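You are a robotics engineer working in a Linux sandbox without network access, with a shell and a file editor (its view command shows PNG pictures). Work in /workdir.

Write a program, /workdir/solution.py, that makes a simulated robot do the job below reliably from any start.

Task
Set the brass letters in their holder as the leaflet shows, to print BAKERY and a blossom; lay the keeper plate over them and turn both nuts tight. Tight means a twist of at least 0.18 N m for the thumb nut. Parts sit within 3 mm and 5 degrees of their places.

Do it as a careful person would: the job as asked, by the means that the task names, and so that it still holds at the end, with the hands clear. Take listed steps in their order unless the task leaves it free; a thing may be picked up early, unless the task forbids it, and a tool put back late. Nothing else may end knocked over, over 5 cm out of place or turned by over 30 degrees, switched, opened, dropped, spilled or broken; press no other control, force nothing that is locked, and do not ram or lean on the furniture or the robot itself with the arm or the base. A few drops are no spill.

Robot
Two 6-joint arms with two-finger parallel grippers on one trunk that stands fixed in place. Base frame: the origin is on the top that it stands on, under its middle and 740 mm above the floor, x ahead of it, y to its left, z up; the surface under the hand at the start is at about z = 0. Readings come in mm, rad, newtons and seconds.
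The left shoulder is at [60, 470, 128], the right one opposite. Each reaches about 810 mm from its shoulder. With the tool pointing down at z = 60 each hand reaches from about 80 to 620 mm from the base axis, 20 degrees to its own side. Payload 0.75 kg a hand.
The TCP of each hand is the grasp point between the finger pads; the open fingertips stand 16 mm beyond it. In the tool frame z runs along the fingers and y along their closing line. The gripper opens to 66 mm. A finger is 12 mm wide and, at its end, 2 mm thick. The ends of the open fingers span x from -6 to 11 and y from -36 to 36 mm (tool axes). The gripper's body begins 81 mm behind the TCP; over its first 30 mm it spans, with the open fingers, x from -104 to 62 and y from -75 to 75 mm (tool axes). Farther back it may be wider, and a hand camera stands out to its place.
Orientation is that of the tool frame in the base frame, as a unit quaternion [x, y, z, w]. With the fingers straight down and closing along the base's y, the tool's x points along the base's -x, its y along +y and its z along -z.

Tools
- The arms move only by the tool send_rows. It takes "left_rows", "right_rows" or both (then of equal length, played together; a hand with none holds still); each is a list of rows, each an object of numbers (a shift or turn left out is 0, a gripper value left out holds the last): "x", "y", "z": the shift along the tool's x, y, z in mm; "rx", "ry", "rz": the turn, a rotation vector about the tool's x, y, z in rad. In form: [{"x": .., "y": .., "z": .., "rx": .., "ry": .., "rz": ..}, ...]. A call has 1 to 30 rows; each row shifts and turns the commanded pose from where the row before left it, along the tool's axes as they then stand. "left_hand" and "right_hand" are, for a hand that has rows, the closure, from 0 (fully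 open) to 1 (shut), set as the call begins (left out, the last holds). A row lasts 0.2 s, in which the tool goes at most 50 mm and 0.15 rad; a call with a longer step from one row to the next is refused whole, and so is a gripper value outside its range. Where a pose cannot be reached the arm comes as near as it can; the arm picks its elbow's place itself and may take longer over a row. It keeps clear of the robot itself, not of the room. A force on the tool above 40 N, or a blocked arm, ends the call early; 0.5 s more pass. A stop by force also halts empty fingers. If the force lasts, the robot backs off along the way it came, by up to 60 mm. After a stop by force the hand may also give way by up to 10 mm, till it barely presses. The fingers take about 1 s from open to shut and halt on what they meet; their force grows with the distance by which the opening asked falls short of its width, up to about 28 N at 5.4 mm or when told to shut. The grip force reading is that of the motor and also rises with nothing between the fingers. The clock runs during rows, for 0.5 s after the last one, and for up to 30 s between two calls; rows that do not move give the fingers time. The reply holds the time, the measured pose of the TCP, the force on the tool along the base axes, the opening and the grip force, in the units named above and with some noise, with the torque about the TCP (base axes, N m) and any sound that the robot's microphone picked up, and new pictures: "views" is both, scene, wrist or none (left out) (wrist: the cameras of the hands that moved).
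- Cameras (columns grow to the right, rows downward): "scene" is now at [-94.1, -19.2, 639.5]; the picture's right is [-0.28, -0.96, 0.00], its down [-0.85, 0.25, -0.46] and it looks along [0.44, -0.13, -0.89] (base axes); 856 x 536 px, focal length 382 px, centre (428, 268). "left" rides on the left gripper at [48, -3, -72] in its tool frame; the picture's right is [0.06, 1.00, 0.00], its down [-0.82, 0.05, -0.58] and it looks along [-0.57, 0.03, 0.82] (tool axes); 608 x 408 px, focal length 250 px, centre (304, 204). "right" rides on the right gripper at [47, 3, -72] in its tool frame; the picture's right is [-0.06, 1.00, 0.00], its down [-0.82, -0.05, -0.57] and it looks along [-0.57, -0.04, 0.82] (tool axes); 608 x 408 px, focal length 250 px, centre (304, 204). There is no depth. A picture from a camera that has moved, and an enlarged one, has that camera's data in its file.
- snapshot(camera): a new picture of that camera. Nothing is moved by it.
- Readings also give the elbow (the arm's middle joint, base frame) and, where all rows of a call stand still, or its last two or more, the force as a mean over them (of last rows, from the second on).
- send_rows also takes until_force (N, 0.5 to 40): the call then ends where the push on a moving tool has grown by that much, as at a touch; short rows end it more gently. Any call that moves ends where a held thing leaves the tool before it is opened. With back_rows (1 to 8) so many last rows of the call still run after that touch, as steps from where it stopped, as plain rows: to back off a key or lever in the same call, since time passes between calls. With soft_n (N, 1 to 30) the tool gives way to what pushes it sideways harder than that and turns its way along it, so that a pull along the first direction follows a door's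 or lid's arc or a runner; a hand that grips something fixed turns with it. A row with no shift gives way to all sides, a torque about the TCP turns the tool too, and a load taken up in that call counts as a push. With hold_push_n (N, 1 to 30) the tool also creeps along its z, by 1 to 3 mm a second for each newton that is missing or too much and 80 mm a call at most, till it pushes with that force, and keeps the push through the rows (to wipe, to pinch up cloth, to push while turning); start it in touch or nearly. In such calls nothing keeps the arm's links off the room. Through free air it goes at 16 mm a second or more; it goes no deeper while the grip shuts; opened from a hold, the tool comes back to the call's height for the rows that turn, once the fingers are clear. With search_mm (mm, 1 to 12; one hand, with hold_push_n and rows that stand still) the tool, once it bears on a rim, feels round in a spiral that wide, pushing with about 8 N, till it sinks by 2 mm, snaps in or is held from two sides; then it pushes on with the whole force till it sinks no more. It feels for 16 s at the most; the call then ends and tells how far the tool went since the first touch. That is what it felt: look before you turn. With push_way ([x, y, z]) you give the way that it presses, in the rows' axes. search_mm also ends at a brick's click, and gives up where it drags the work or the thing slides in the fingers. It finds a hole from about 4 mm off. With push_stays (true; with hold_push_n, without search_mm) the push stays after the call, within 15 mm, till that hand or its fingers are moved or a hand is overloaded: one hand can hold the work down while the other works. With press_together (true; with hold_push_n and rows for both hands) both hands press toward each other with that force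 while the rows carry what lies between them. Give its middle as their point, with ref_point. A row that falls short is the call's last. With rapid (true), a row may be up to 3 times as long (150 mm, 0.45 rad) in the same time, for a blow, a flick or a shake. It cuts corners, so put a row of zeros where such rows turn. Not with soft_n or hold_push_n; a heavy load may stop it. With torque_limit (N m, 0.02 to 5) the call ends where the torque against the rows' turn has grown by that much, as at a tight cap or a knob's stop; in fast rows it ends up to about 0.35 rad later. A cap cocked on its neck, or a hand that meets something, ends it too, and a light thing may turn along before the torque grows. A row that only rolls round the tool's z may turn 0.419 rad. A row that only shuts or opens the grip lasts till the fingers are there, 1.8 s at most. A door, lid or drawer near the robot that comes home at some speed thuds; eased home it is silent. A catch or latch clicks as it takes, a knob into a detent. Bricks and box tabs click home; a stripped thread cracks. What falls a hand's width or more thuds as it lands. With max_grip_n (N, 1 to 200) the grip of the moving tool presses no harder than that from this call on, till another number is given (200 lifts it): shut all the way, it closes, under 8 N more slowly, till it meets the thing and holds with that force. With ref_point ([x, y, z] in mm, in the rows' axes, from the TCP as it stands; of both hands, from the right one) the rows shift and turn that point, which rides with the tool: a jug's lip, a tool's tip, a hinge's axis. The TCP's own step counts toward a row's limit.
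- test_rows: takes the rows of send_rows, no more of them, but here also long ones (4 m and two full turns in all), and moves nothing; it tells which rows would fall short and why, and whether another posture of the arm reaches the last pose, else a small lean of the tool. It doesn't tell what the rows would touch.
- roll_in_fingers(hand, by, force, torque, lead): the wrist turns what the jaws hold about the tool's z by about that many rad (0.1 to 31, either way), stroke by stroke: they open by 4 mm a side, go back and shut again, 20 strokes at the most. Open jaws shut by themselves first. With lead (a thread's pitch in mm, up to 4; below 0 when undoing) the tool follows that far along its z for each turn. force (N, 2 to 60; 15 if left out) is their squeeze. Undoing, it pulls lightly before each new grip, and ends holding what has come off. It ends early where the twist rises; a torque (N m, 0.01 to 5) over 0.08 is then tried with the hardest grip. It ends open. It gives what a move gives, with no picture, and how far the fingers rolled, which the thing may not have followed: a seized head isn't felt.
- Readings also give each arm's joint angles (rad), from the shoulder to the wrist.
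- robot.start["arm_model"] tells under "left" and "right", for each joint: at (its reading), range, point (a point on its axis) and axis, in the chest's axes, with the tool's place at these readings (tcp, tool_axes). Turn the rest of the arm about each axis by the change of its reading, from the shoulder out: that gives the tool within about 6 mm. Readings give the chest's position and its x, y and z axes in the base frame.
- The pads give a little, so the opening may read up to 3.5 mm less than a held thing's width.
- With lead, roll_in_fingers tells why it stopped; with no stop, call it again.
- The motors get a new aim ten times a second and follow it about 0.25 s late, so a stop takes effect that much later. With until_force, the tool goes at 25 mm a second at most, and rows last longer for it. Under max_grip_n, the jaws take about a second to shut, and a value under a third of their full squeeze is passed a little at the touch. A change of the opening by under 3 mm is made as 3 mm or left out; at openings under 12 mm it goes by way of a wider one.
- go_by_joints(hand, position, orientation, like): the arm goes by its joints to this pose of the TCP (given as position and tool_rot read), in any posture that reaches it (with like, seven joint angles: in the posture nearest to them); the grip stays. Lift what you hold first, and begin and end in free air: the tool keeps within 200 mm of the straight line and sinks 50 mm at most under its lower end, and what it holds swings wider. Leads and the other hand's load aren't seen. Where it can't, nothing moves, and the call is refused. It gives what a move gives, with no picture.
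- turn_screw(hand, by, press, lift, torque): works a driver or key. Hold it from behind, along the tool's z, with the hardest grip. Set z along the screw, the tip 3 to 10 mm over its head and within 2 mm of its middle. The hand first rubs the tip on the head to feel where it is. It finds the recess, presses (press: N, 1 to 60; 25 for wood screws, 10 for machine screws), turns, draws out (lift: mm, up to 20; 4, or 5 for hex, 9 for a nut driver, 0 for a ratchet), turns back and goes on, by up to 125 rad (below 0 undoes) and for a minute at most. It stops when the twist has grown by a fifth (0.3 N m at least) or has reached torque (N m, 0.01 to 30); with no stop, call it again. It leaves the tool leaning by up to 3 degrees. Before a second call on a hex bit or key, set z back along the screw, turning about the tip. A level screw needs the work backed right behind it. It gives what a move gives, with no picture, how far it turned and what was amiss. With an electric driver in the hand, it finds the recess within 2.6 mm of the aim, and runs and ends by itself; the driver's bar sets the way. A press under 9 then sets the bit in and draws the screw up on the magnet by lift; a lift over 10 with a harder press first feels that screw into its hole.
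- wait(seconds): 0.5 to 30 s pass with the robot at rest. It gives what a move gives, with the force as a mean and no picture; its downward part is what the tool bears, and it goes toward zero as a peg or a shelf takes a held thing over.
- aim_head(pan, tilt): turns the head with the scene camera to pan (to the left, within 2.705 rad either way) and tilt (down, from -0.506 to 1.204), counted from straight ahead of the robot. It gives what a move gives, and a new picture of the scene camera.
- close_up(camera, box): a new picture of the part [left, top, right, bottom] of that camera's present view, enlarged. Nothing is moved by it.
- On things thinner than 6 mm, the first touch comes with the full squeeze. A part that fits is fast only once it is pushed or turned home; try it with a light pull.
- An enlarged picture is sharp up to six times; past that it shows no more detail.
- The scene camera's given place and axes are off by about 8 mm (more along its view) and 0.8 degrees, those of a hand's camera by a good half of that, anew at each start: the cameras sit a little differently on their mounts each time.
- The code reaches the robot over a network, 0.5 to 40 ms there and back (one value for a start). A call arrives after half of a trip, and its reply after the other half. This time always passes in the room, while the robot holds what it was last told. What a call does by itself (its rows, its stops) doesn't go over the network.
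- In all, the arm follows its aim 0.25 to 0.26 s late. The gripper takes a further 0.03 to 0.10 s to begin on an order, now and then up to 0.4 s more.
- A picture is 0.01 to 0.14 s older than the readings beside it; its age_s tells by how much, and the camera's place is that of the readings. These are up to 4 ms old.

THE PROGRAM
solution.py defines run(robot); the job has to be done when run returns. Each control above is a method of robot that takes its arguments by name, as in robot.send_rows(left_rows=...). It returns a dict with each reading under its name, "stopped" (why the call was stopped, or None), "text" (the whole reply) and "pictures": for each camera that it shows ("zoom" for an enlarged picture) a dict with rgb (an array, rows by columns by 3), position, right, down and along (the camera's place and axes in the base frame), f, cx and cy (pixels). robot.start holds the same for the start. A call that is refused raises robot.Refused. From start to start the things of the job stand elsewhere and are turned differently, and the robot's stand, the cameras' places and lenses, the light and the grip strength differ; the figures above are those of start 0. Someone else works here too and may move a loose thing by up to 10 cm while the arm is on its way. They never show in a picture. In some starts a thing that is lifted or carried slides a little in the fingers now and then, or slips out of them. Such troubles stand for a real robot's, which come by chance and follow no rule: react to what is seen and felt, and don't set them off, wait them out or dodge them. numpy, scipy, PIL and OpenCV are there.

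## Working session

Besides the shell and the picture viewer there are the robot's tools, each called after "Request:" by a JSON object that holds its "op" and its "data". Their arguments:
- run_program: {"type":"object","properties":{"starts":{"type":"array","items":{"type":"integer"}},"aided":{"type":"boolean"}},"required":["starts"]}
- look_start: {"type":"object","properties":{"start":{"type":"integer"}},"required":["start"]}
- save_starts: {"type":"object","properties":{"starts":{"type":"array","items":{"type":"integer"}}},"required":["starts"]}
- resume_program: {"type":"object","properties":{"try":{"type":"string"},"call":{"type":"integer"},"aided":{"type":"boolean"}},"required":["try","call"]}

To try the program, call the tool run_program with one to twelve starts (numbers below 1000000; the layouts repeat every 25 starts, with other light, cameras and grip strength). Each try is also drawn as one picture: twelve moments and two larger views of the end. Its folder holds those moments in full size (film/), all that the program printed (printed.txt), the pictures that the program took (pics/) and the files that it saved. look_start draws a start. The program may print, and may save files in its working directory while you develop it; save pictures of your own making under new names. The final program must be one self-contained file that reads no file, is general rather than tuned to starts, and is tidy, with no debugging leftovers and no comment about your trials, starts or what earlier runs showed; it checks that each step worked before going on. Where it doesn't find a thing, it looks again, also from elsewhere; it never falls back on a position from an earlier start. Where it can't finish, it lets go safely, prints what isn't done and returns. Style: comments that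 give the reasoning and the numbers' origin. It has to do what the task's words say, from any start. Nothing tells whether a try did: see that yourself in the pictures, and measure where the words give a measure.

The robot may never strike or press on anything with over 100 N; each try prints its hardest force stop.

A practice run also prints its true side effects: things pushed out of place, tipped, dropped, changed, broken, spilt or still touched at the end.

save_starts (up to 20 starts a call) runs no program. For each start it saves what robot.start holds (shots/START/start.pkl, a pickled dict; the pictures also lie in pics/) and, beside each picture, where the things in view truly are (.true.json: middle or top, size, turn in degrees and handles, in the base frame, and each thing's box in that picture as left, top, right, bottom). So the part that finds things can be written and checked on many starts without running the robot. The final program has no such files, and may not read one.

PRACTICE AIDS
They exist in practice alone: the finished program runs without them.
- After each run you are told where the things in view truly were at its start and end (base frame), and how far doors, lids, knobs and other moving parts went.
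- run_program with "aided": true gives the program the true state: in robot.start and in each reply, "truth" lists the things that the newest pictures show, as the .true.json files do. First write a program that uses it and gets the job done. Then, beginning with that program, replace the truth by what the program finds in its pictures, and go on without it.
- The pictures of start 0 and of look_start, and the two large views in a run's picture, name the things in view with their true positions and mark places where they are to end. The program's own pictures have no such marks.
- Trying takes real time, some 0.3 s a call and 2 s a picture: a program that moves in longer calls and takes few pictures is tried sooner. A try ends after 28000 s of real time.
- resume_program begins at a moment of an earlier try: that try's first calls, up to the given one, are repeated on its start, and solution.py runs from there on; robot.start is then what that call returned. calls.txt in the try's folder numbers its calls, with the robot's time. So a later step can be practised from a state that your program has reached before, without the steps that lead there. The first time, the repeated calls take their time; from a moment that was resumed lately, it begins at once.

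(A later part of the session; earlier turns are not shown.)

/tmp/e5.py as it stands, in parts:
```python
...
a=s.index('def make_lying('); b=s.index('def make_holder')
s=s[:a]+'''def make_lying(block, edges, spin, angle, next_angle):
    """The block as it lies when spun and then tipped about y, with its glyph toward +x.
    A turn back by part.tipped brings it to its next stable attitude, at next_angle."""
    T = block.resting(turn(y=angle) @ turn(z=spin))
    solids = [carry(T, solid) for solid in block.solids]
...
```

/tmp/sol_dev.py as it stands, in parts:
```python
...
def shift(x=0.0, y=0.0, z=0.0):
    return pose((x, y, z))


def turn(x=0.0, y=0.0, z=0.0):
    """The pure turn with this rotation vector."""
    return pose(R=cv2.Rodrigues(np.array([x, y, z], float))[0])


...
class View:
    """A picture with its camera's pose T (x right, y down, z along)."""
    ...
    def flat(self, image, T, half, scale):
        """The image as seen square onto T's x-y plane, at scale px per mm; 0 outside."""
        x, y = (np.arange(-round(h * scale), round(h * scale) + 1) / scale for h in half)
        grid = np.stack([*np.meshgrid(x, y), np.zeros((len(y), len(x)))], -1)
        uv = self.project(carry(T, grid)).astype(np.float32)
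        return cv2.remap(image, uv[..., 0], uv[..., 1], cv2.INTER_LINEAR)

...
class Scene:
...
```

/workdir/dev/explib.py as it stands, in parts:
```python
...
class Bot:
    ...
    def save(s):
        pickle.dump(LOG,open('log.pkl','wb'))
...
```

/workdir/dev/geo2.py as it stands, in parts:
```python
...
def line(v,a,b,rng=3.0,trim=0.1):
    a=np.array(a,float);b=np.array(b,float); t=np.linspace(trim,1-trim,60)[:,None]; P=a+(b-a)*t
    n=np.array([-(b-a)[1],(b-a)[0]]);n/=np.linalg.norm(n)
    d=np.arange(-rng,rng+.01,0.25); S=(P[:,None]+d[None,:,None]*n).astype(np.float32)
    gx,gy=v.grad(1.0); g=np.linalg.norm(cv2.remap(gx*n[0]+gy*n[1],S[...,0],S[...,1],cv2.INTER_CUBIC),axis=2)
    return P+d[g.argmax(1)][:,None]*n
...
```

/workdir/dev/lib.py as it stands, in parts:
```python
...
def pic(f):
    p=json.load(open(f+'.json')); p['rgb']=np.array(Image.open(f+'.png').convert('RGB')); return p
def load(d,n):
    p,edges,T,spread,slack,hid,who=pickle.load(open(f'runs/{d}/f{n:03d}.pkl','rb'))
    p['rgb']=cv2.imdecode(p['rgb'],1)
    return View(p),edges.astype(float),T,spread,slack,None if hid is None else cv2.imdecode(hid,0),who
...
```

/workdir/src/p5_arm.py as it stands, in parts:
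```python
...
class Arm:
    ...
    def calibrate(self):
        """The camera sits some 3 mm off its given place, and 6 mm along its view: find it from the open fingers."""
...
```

```bash
cd /workdir && cat src/p2_vision.py; cat build.sh inj.sh k.sh; cat dev/debug.py; ls
```

```text
# ---------------------------------------------------------------------------
# Seeing: outlines of known size are searched for and then fitted to edges
# ---------------------------------------------------------------------------

# Kinds of edge: weights on the slope of log(red, green, blue) that give a
# positive sum on the way out of the outline. Logs make it blind to exposure.
BRIGHT = (-0.2, -0.35, -0.45)   # polished glyph, or paper, on a darker ground
DARK = (0.2, 0.6, 0.2)          # black part on a lighter ground
BLUE_BLACK = (0.1, 0.9, -0.6)   # the keeper, told from its own shadow by colour
GREY_ON_WOOD = (0.8, 0.0, -0.8)  # by colour alone, so shadows don't count
GREY_ON_TABLE = (-0.8, 0.9, -0.3)
ANY = (0.0, 0.0, 0.0)           # facets that may be lighter or darker


class View:
    """A picture with its camera's pose T (x right, y down, z along)."""

    def __init__(self, picture, T=None):
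        self.rgb = np.asarray(picture["rgb"])
        self.height, self.width = self.rgb.shape[:2]
        u, _, vt = np.linalg.svd(np.array([picture[k] for k in ("right", "down", "along")], float).T)
        self.T = pose(picture["position"], u @ vt) if T is None else T
        self.f = float(picture["f"])
        self.centre = np.array([picture["cx"], picture["cy"]], float) - 0.5
        self.log = np.log(self.rgb.astype(np.float32) + 8)
        soft = cv2.GaussianBlur(self.rgb.astype(np.float32) + 8, (0, 0), 1.0)
        self.light = soft.mean(2)
        # Scaled so that a sharp edge reads about as its step in log brightness.
        self.slopes = [cv2.Sobel(soft, -1, *way) / soft * (2.5 / 8) for way in ((1, 0), (0, 1))]

    def project(self, points):
        q = (np.asarray(points, float) - self.T[:3, 3]) @ self.T[:3, :3]
        return self.centre + self.f * q[..., :2] / np.maximum(q[..., 2:], 1.0)

    def at_height(self, pixel, z):
        """Where a pixel's ray meets the level z."""
        ray = self.T[:3, :3] @ np.r_[(np.asarray(pixel) - self.centre) / self.f, 1]
        return self.T[:3, 3] + ray * (z - self.T[2, 3]) / ray[2]

    def shows(self, points, border=3):
        uv = self.project(points)
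        return ((uv > border) & (uv < np.array([self.width, self.height]) - 1 - border)).all(-1)

    def flat(self, image, T, half, scale):
        """The image as seen square onto T's x-y plane, at scale px per mm; 0 outside."""
        x, y = (np.arange(-round(h * scale), round(h * scale) + 1) / scale for h in half)
        grid = np.stack([*np.meshgrid(x, y), np.zeros((len(y), len(x)))], -1)
        uv = self.project(carry(T, grid)).astype(np.float32)
        return cv2.remap(image, uv[..., 0], uv[..., 1], cv2.INTER_LINEAR)

    def cover(self, bodies):
        """Mask of the pixels behind these convex bodies, with a small rim."""
        mask = np.zeros((self.height, self.width), np.uint8)
        for body in bodies:
            hull = cv2.convexHull(np.clip(self.project(body), -2e4, 2e4).astype(np.int32))
            cv2.fillConvexPoly(mask, hull, 1)
        return cv2.dilate(mask, np.ones((7, 7)))


def edge(corners, kind, step, facing=UP, closed=True):
    """Samples of a clockwise outline, one row each: place, direction, kind and
    the normal of the face that has to look at the camera for it to show."""
    corners = np.asarray(corners, float)
    rows = []
    for a, b in zip(corners, np.roll(corners, -1, 0) if closed else corners[1:]):
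        n = max(1, round(norm(b - a) / step))
        rows += [[a + (b - a) * (k + 0.5) / n, (b - a) / norm(b - a), kind, facing] for k in range(n)]
    return np.array(rows, float)


def placed(T, edges):
    out = edges @ T[:3, :3].T
    out[:, 0] += T[:3, 3]
    out[:, 2] = edges[:, 2]
    return out


def search(view, mark, T, reach, scale, angles):
    """Slide and turn a level outline of one kind within reach of the pose T.
    Returns the best pose and its mean agreement with the picture (1 at most)."""
    size = norm(mark[:, 0, :2], axis=1).max() + 2 / scale
    half = np.ceil((np.broadcast_to(reach, 2) + size) * scale) / scale
    plane = T @ shift(z=mark[0, 0, 2])
    image = view.log @ mark[0, 2].astype(np.float32)
    image = cv2.pyrDown(view.flat(image, plane, half, 2 * scale))
    slope = np.dstack([cv2.Sobel(image, -1, 1, 0), cv2.Sobel(image, -1, 0, 1)]) / 8
    # Every clear edge counts alike; soft shading (under 0.06 a pixel) hardly counts.
    slope /= np.sqrt((slope ** 2).sum(2, keepdims=True) + 0.06 ** 2)
    slope *= cv2.erode(view.flat(np.ones(view.rgb.shape[:2], np.uint8), plane, half, scale), np.ones((5, 5)))[..., None]
    r = int(size * scale)
    best = (-1.0, T)
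    for angle in angles:
        spin = turn(z=angle)
        cells = np.round(carry(spin, mark[:, 0])[:, :2] * scale).astype(int) + r
        template = np.zeros((2 * r + 1, 2 * r + 1, 2), np.float32)
        np.add.at(template, (cells[:, 1], cells[:, 0]), carry(spin, np.cross(UP, mark[:, 1]))[:, :2])
        _, score, _, at = cv2.minMaxLoc(cv2.matchTemplate(slope, template, cv2.TM_CCORR))
        if score > best[0]:
            best = (score, T @ shift(*((np.array(at) + r) / scale - half)) @ spin)
    return best[1], best[0] / len(mark)


def crossings(view, edges, T, reach, hidden):
    """For the samples that are in sight: the picture's edges along their normals."""
    E = placed(T, edges)
    ray = E[:, 0] - view.T[:3, 3]
    uv = view.project(E[:, 0])
    way = view.project(E[:, 0] + 0.05 * E[:, 1]) - uv
    normal = np.stack([way[:, 1], -way[:, 0]], 1) / (norm(way, axis=1)[:, None] + 1e-9)
    seen = view.shows(E[:, 0]) & (norm(way, axis=1) * norm(ray, axis=1) > 0.012 * view.f)
    seen &= (E[:, 3] * ray).sum(1) <= -0.12 * norm(ray, axis=1) * norm(E[:, 3], axis=1)
    if hidden is not None:
        seen[seen] = hidden[tuple(uv[seen, ::-1].astype(int).T)] == 0
    if seen.sum() < 12:
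        return None
    uv, normal, kind = uv[seen], normal[seen], edges[seen, 2][:, None]
    steps = np.arange(-reach, reach + 0.1, 0.5)
    probe = (uv[:, None] + steps[:, None] * normal[:, None]).astype(np.float32)
    gx, gy, light = (cv2.remap(g, probe[..., 0], probe[..., 1], cv2.INTER_CUBIC) for g in (*view.slopes, view.light))
    nx, ny = normal.T[..., None, None]
    across, along = (np.where(kind.any(2), (g * kind).sum(2), np.sqrt((g ** 2).mean(2)))
                     for g in (gx * nx + gy * ny, gy * nx - gx * ny))
    # The place comes from the plain slope: that of the log would make bright things too large.
    a, b, c = ((across * light)[:, k:k + len(steps) - 2] for k in range(3))
    across, along = across[:, 1:-1], along[:, 1:-1]
    peak = (b > a) & (b >= c) & (across > 0.02)
    at = steps[1:-1] + peak * 0.25 * (a - c) / np.minimum(a - 2 * b + c, -1e-9)
    strength = peak * across ** 2 / (across ** 2 + 0.1 ** 2 + 4 * along ** 2)
    return edges[seen, 0], uv, normal, at, strength


def fit(view, edges, T, spread, slack, hidden=None, prior=None):
    """Refine the pose T, which may be off by slack mm. spread: how far the truth
    may lie from the prior pose, for three shifts and three turns in its own axes.
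    Returns the pose and the share of the samples in sight that lie on an edge."""
    prior = T if prior is None else prior
    stiffness = np.diag(1 / np.array(spread, float) ** 2)
    sigma = max(1.0, slack * view.f / np.median(norm(carry(T, edges[:, 0]) - view.T[:3, 3], axis=1)))
    while True:
        found = crossings(view, edges, T, np.ceil(2.5 * sigma + 1), hidden)
        if found is None:
            return T, 0.0
        points, uv, normal, at, strength = found
        J = np.stack([((view.project(carry(T @ nudge(1e-4 * e), points)) - uv) * normal).sum(1) * 1e4
                      for e in np.eye(6)], 1)
        off = inv(prior) @ T
        pull = stiffness @ np.r_[off[:3, 3], rotvec(off)]
        step = np.zeros(6)
        for _ in range(4):
            likely = strength * np.exp(-0.5 * ((at - (J @ step)[:, None]) / sigma) ** 2)
            pick = np.arange(len(at)), likely.argmax(1)
            JW = J.T * likely[pick] / (2 * sigma) ** 2
            step = np.linalg.solve(JW @ J + stiffness, JW @ at[pick] - pull)
        T = T @ nudge(step)
        if sigma <= 0.7:
            hits = (strength * (np.abs(at - (J @ step)[:, None]) < 1.3)).max(1) > 0.25
            return T, float(hits.mean())
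        sigma = max(0.7, sigma * 0.65)




def best_fit(view, edges, guesses, *arguments, **options):
    return max((fit(view, edges, T, *arguments, **options) for T in guesses), key=lambda found: found[1])
#!/bin/bash
# ./build.sh [dev]
cd /workdir
python3 - "$@" <<'PY'
import glob,sys
parts=[open(f).read().strip('\n') for f in sorted(glob.glob('src/p*.py'))]
s=parts[0]+'\n\n'+'\n\n\n'.join(parts[1:])+'\n'
for a in sys.argv[1:]: s+=open('dev/debug.py' if a=='dev' else a).read()
open('solution.py','w').write(s)
compile(s,'solution.py','exec'); print(len(s.split('\n')),'lines')
PY
#!/bin/bash
# ./inj.sh '[("keeper",5)]' '["keeper"]'
echo "
DROPS=$1; WATCH=$2" > /tmp/drops.py; ./build.sh dev dev/inj.py /tmp/drops.py
#!/bin/bash
grep -h "TRUTH\|DROP\|TROUBLE\|PICK\|DOWN\|SURVEY\|PUT\|seek\|END" runs/$1*/log.txt | sed 's/SURVEY holder.*keeper/SV/; s/ nuts.*//; s/ hold .*//; s/tilt\[-\?0\. -\?0\.\]//; s/  */ /g; s/\.0\([],]\)/\1/g' | grep -v "TROUBLE dropped" | awk '{k=$0; sub(/^\[[^]]*\] /,"",k); if(k!=p[$3]) print; p[$3]=k}' | cut -c1-${3:-150} | head -${2:-50}


# ===== dev-only instrumentation =====
import sys, time, traceback, pickle
np.set_printoptions(precision=1, suppress=True, linewidth=220)
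_LOG = open("log.txt", "w"); _J = {}; _RAW = True; _N = [0, 0]
def log(*a):
    j = _J.get("j"); print(f"[{_N[1]} t{j.link.readings['t']:.0f}]" if j else "", *a, file=_LOG); _LOG.flush()
def fmt(T): return f"{T[:3,3]} r{np.degrees(rotvec(T))}"
def ypr(T): return f"{T[:3,3]} h{np.degrees(heading(T)):.1f} tilt{np.degrees(np.cross(UP,T[:3,2]))[:2]}"
_fit = fit
def fit(view, edges, T, spread, slack, hidden=None, prior=None):
    R, q = _fit(view, edges, T, spread, slack, hidden, prior)
    who = sys._getframe(1).f_code.co_name
    if who not in ("<genexpr>", "calibrate", "identify", "inspect_holder", "find_keeper"):
        _N[0] += 1
        k = 2; im = cv2.resize(view.rgb[..., ::-1], None, fx=k, fy=k, interpolation=cv2.INTER_CUBIC)
        c = crossings(view, edges, R, 2, hidden)
        if c is not None:
            for (u, v), ok in zip(c[1], (c[4] * (np.abs(c[3]) < 1.3)).max(1) > 0.25):
                cv2.circle(im, (int((u + .5) * k), int((v + .5) * k)), 1, (255, 0, 0) if ok else (0, 0, 255), -1)
        cv2.putText(im, f"{_N[0]} {who} q{q:.2f}", (5, 25), 0, 0.9, (255, 255, 255), 2)
        cv2.imwrite(f"f{_N[0]:03d}.jpg", im, [1, 80])
        pickle.dump((dict(rgb=cv2.imencode(".png", view.rgb)[1], position=view.T[:3, 3], right=view.T[:3, 0], down=view.T[:3, 1], along=view.T[:3, 2], f=view.f, cx=view.centre[0] + .5, cy=view.centre[1] + .5), edges.astype(np.float32), T, spread, slack, None if hidden is None else cv2.imencode(".png", hidden)[1], who), open(f"f{_N[0]:03d}.pkl", "wb")) if _RAW else None
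        log(f"  fit{_N[0]} {who} q{q:.2f} d {fmt(inv(T) @ R)}")
    return R, q
_search = search
def search(view, mark, T, reach, scale, angles):
    R, s = _search(view, mark, T, reach, scale, angles)
    who = sys._getframe(1).f_code.co_name
    if who not in ("<listcomp>", "identify", "calibrate", "inspect_holder", "find_keeper"): log(f"  search {who} s{s:.2f} d {fmt(inv(T) @ R)}")
    return R, s
def _wrap(cls, name, after=None, before=None):
    f = getattr(cls, name)
    def g(self, *a, **k):
        if before: before(self, *a, **k)
        r = f(self, *a, **k)
        if after: after(self, r, *a, **k)
        return r
    setattr(cls, name, g)
def _count(s, r, name, **k):
    _N[1] += 1
    if name not in ("test_rows", "close_up", "aim_head", "send_rows", "snapshot", "wait") or r.get("stopped") or "sound" in r["text"] or "heard" in r["text"] or "out of reach" in r["text"] or k.keys() & {"search_mm", "hold_push_n"}:
        log("  reply", name, {a: b for a, b in k.items() if "rows" not in a}, "|", " ".join(l for l in r["text"].split("\n") if not l.startswith(("left_", "right_", "chest", "head", "t:")))[:500])
_wrap(Link, "call", _count)
def _F(s): return np.array(s.link.readings[s.side + "_ft_force"])
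_wrap(Arm, "settle", lambda s, r, T: log(f" settle {s.side} {T[:3,3]} err {(s.tool-T)[:3,3]} r{np.degrees(rotvec(s.tool@inv(T)))} lead {s.lead[:3]} F{_F(s)}"))
_wrap(Arm, "move", lambda s, r, p, *a: log(f" move {s.side} {p[-1][:3,3]} err {(s.tool-p[-1])[:3,3]} r{np.degrees(rotvec(s.tool@inv(p[-1])))} F{_F(s)}"))
_wrap(Arm, "set_opening", lambda s, r, w: log(f" opening {w:.1f} -> {s.opening} f{s.link.readings[s.side+'_finger_force']}"))
_wrap(Arm, "calibrate", lambda s, r: log(f"calibrate {s.side} {s.calibrated} {s.mount[:3,3]}"))
_wrap(Arm, "level", lambda s, r, T, *a: log(f"  level {ypr(r)} bias {np.degrees(rotvec(s.bias))}" + (f" load {fmt(inv(r)@s.tool@s.grip)}" if s.load else "")))
_wrap(Job, "check_grip", lambda s, r, arm, *a, **k: log(f"  grip {fmt(DOWN@arm.grip)} w{arm.opening}"))
_wrap(Job, "pick", before=lambda s, arm, part, T, hold: log(f"PICK {arm.side} {part.name} {ypr(T)} hold {fmt(hold@DOWN)}"))
_wrap(Job, "put_down", before=lambda s, arm, T, *a: log(f"PUT {arm.side} {ypr(T)}"))
_wrap(Arm, "roll", lambda s, r, a, st, t=None, about=0: log(f"NUT tw{t:.2f}{'+' if r else '-'}" if about else f"  roll {a:.2f} {r} {s.tool[:3,3]} M{np.array(s.link.readings[s.side+'_torque'])*100}"))
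_wrap(Arm, "reaches", lambda s, r, g, l, p: None if r else log(f"  noreach {s.side} {ypr(g@DOWN)} {p} {s.link.readings['text'][-110:]}"))
_wrap(Job, "observe", lambda s, r, arm, h, first=False, down=False: log(f"DOWN {(inv(r)@arm.tool@arm.grip)[:3,3] - slot(s.scene.seated, arm.load)[:3,3]}") if down and arm.load is not KEEPER and (inv(r)@arm.tool@arm.grip)[2,3] < 2 else log(f"DOWN {np.r_[(inv(r)@arm.tool@arm.grip)[:3,3], np.degrees(rotvec(inv(r)@arm.tool@arm.grip))]}") if arm.load is KEEPER and (inv(r)@arm.tool@arm.grip)[2,3] < 15.5 else None)

def _sv(s, r, *a):
    log(f"SURVEY holder {ypr(s.holder)} keeper {None if s.keeper is None else ypr(s.keeper)} cov {s.covered} nuts {[(inv(s.holder)@T)[:3,3] for T in s.nuts.values()]} leaflet {ypr(s.leaflet)}")
    log("   seated", " ".join(f"{p.name[:2]}:{T[0,3]-slot(s.seated[:i],p)[0,3]:.2f},{T[1,3]:.1f},{np.degrees(heading(T)):.1f}" for i, (p, T) in enumerate(s.seated)))
    log("   loose", " ".join(f"{t.part.name[:3] if t.part else '?'}:{t.T[0,3]:.0f},{t.T[1,3]:.0f},{np.degrees(heading(t.T)):.0f}" for t in s.loose))
_wrap(Scene, "survey", _sv)
_tinit = Trouble.__init__
def _ti(s, *a): log("TROUBLE", *a); _tinit(s, *a)
Trouble.__init__ = _ti
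def run(robot):
    j = _J["j"] = Job(robot); t0 = time.process_time()
    try: j.run()
    except SystemExit: pass
    except Exception: traceback.print_exc(file=sys.stdout); traceback.print_exc(file=_LOG)
    log("END cpu", time.process_time() - t0)
_wrap(Job, "catches", lambda s, r, arm, tip: log(f"NUT catch {r}"))
_wrap(Arm, "command", lambda s, r, aims, *a, **k: log(f"  pull {s.tool[:3,3]} F{_F(s)}") if sys._getframe(2).f_code.co_name == "catches" else None)
_wrap(Scene, "seek", lambda s, r, w: log(f"NUT seek {w.name} tipped {r.part.tipped:.2f} {ypr(r.T)}"))
_wrap(Job, "sight_stud", lambda s, r, arm, h, x: log(f"NUT tip {r[:3,3]}"))
b.sh
brief.py
build.sh
dev
inj.sh
k.sh
mont.py
ov.py
pics
runs
shots
solution.py
src
src_022
src_029
src_035
start0
tab.py
```

```bash
cd /workdir; ls runs | tail -20; cat dev/inj.py; ls runs/041_start53 | head -20; ls runs/041*/film | head -30
```

```text
035_start66
035_start67
035_start68
035_start69
035_start70
035_start8
036_start69
037_start0
037_start1
038_start67
039_start53
039_start56
039_start60
039_start65
039_start72
039_start73
039_start74
039_start92
040_start53
041_start53

# ===== dev-only: injected slip-outs =====
_send = Arm.send; _ROWS = [0]
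def _isend(self, rows, **o):
    if self.load is None or not DROPS or DROPS[0][0] not in (self.load.name, "*") or self.load.tipped or o:
        _ROWS[0] = 0 if self.load is None else _ROWS[0]
        return _send(self, rows, **o)
    n = DROPS[0][1] - _ROWS[0]
    if n >= len(rows):
        _ROWS[0] += len(rows); return _send(self, rows, **o)
    _send(self, rows[:n]); DROPS.pop(0); _ROWS[0] = 0
    log(f"NUT DROP {self.load.name} at {self.held[:3,3]}")
    self.link.call("send_rows", **{self.side + "_rows": (rows[n:n + 2] + [{}] * 2), self.side + "_hand": float(1 - (self.opening + 5) / OPEN)})
    self.aim = self.reading(); self.load = None
    raise Trouble("dropped")
Arm.send = _isend
def _tr(s, r, *a):
    t = s.link.readings.get("truth") or []
    log("TRUTH", "; ".join(f"{x['name'].replace('letter ','')[:8]} {x['centre']} y{x.get('yaw')} t{x.get('tilt')}" for x in t if x.get("tilt") and "block" in x["name"] or any(k in x["name"] for k in WATCH)))
_wrap(Scene, "look", _tr)
calls.txt
f001.jpg
f001.pkl
f002.jpg
f002.pkl
f003.jpg
f003.pkl
f004.jpg
f004.pkl
f005.jpg
f005.pkl
f006.jpg
f006.pkl
f007.jpg
f007.pkl
f008.jpg
f008.pkl
f009.jpg
f009.pkl
f010.jpg
00_534s.png
01_553s.png
02_583s.png
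03_623s.png
04_624s.png
05_661s.png
06_683s.png
07_725s.png
08_745s.png
09_796s.png
10_817s.png
11_877s.png
```

View /workdir/start0/pics/000_scene.png

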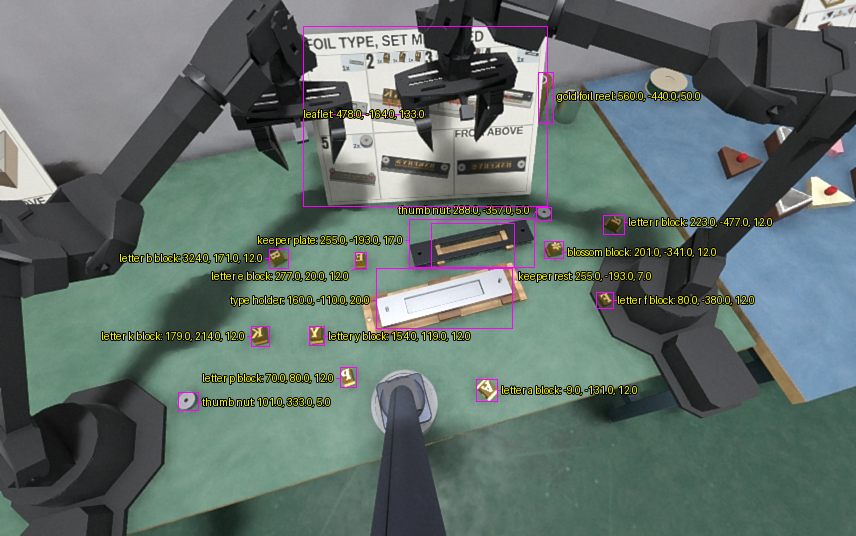

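```bash
cd /workdir && python3 - <<'E'
import json,glob
for s in (0,1,2,3):
    f=sorted(glob.glob(f'shots/{s}/pics/*scene*.true.json'))[0]
    d=json.load(open(f))
    d=d if isinstance(d,list) else d.get('things',d)
    for x in d:
        if any(k in x['name'] for k in ('keeper','holder')): print(s,{k:v for k,v in x.items() if k!='box'})
E
./k.sh 041 40
```

```text
0 {'name': 'keeper plate', 'centre': [255.0, -193.0, 17.0], 'size': [235.0, 48.0, 5.0], 'yaw': -91.0, 'tilt': 0, 'foot_top_z': [14.0, 19.0]}
0 {'name': 'keeper rest', 'centre': [255.0, -193.0, 7.0], 'size': [150.0, 56.0, 14.0], 'yaw': -91.0, 'tilt': 0, 'foot_top_z': [0.0, 14.0]}
0 {'name': 'type holder', 'centre': [160.0, -110.0, 20.0], 'size': [235.0, 52.0, 28.0], 'yaw': -90.0, 'tilt': 0, 'foot_top_z': [6.0, 34.0]}
1 {'name': 'keeper plate', 'centre': [274.0, -88.0, 17.0], 'size': [235.0, 48.0, 5.0], 'yaw': -81.0, 'tilt': 0, 'foot_top_z': [14.0, 19.0]}
1 {'name': 'keeper rest', 'centre': [274.0, -88.0, 7.0], 'size': [150.0, 56.0, 14.0], 'yaw': -81.0, 'tilt': 0, 'foot_top_z': [0.0, 14.0]}
1 {'name': 'type holder', 'centre': [160.0, -110.0, 20.0], 'size': [235.0, 52.0, 28.0], 'yaw': -90.0, 'tilt': 0, 'foot_top_z': [6.0, 34.0]}
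2 {'name': 'keeper plate', 'centre': [274.0, -112.0, 17.0], 'size': [235.0, 48.0, 5.0], 'yaw': -92.0, 'tilt': 0, 'foot_top_z': [14.0, 19.0]}
2 {'name': 'keeper rest', 'centre': [274.0, -112.0, 7.0], 'size': [150.0, 56.0, 14.0], 'yaw': -92.0, 'tilt': 0, 'foot_top_z': [0.0, 14.0]}
2 {'name': 'type holder', 'centre': [160.0, -110.0, 20.0], 'size': [235.0, 52.0, 28.0], 'yaw': -90.0, 'tilt': 0, 'foot_top_z': [6.0, 34.0]}
3 {'name': 'keeper plate', 'centre': [278.0, -21.0, 17.0], 'size': [235.0, 48.0, 5.0], 'yaw': -74.0, 'tilt': 0, 'foot_top_z': [14.0, 19.0]}
3 {'name': 'keeper rest', 'centre': [278.0, -21.0, 7.0], 'size': [150.0, 56.0, 14.0], 'yaw': -74.0, 'tilt': 0, 'foot_top_z': [0.0, 14.0]}
3 {'name': 'type holder', 'centre': [160.0, -110.0, 20.0], 'size': [235.0, 52.0, 28.0], 'yaw': -90.0, 'tilt': 0, 'foot_top_z': [6.0, 34.0]}
[7 t553] TRUTH keeper p [278, -21, 17] y-74.0 t0
[17 t553] SV [279.4 -21. 14. ] h-74.0 cov False
[17 t553] PICK right keeper [279.4 -21. 14. ] h-74.0 
[27 t580] NUT DROP keeper at [276.8 -30.3 46.5]
[32 t591] TRUTH keeper p [273, -28, 17] y-72.0 t0
[35 t591] SV [274. -28.2 14. ] h-71.7 cov False
[35 t591] PICK right keeper [274. -28.2 14. ] h-71.7 
[48 t614] NUT DROP keeper at [226.5 -70. 64.7]
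[53 t624] TRUTH keeper p [224, -68, 12] y-82.0 t5
[57 t624] SV [226.6 -68.4 0. ] h-82.5 tilt[-0. 0.] cov False
[57 t624] PICK right keeper [226.6 -68.4 0. ] h-82.5 tilt[-0. 0.]
[73 t650] NUT DROP keeper at [ 158.1 -111.2 64.7]
[78 t661] TRUTH keeper p [89, -107, 3] y-89.0 t0
[82 t661] SV [ 88.9 -107.4 0. ] h-88.5 tilt[-0. 0.] cov False
[82 t661] PICK right keeper [ 88.9 -107.4 0. ] h-88.5 tilt[-0. 0.]
[89 t676] TROUBLE the right arm stopped in row 2 (right hand): the force on the tool passed its limit at 51 N (the readings are from after the stop)
[101 t697] TROUBLE the right arm stopped in row 2 (right hand): the force on the tool passed its limit at 48 N (the readings are from after the stop)
[113 t718] TROUBLE the right arm stopped in row 2 (right hand): the force on the tool passed its limit at 42 N (the readings are from after the stop)
[124 t738] TROUBLE the right arm stopped in row 2 (right hand): the force on the tool passed its limit at 47 N (the readings are from after the stop)
[136 t759] TROUBLE the right arm stopped in row 2 (right hand): the force on the tool passed its limit at 45 N (the readings are from after the stop)
[157 t789] TROUBLE the hand doesn't come to rest over the keeper
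[169 t811] TROUBLE the right arm stopped in row 2 (right hand): the force on the tool passed its limit at 51 N (the readings are from after the stop)
[191 t841] TROUBLE the hand doesn't come to rest over the keeper
[213 t877] END cpu 50.937664377
```

View /workdir/runs/041_start53/film/08_745s.png

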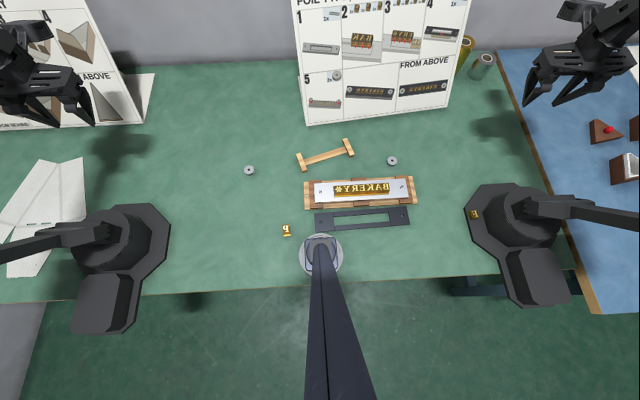

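```bash
cd /workdir && cat dev/lib.py | head -40; ls runs/041_start53/pics | tail -8; ls runs/041_start53/pics | grep scene | head -30 | tr '\n' ' '
```

```text
import json,glob,sys,re,pickle
from PIL import Image
exec(''.join(open(f).read()+'\n' for f in sorted(glob.glob('/workdir/src/p*.py'))))
np.set_printoptions(precision=2, suppress=True, linewidth=220)
def pic(f):
    p=json.load(open(f+'.json')); p['rgb']=np.array(Image.open(f+'.png').convert('RGB')); return p
def load(d,n):
    p,edges,T,spread,slack,hid,who=pickle.load(open(f'runs/{d}/f{n:03d}.pkl','rb'))
    p['rgb']=cv2.imdecode(p['rgb'],1)
    return View(p),edges.astype(float),T,spread,slack,None if hid is None else cv2.imdecode(hid,0),who
def overlay(view,edges,R,hidden=None,k=2):
    im = cv2.resize(view.rgb[..., ::-1], None, fx=k, fy=k, interpolation=cv2.INTER_CUBIC)
    c = crossings(view, edges, R, 2, hidden)
    for (u, v), ok in zip(c[1], (c[4] * (np.abs(c[3]) < 1.3)).max(1) > 0.25):
        cv2.circle(im, (int((u + .5) * k), int((v + .5) * k)), 1, (255, 255, 0) if ok else (0, 0, 255), -1)
    return im
def fmt(T): return f"{T[:3,3]} r{np.degrees(rotvec(T))}"
591_zoom.json
591_zoom.png
593_zoom.json
593_zoom.png
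595_zoom.json
595_zoom.png
597_zoom.json
597_zoom.png
382_scene.json 382_scene.png 389_scene.json 389_scene.png 415_scene.json 415_scene.png 437_scene.json 437_scene.png 463_scene.json 463_scene.png 476_scene.json 476_scene.png 488_scene.json 488_scene.png 500_scene.json 500_scene.png 511_scene.json 511_scene.png 523_scene.json 523_scene.png 544_scene.json 544_scene.png 556_scene.json 556_scene.png 578_scene.json 578_scene.png 
```

```bash
cd /workdir && python3 - <<'E'
exec(open('dev/lib.py').read())
v=View(pic('runs/041_start53/pics/463_scene'))
C=Scene.calibrate(v); v.T=v.T@C
T=shift(279.4,-21,14)@turn(z=np.radians(-74))
im=v.flat(v.rgb,T,(100,45),5)
for x in range(-100,101,10): cv2.line(im,((x+100)*5,0),((x+100)*5,12 if x%50 else 30),(255,0,0),1)
for y in range(-40,41,10): cv2.line(im,(0,(y+45)*5),(12 if y else 30,(y+45)*5),(255,0,0),1)
Image.fromarray(im).save('pics/a.png')
E
```

```text
(no output)
```

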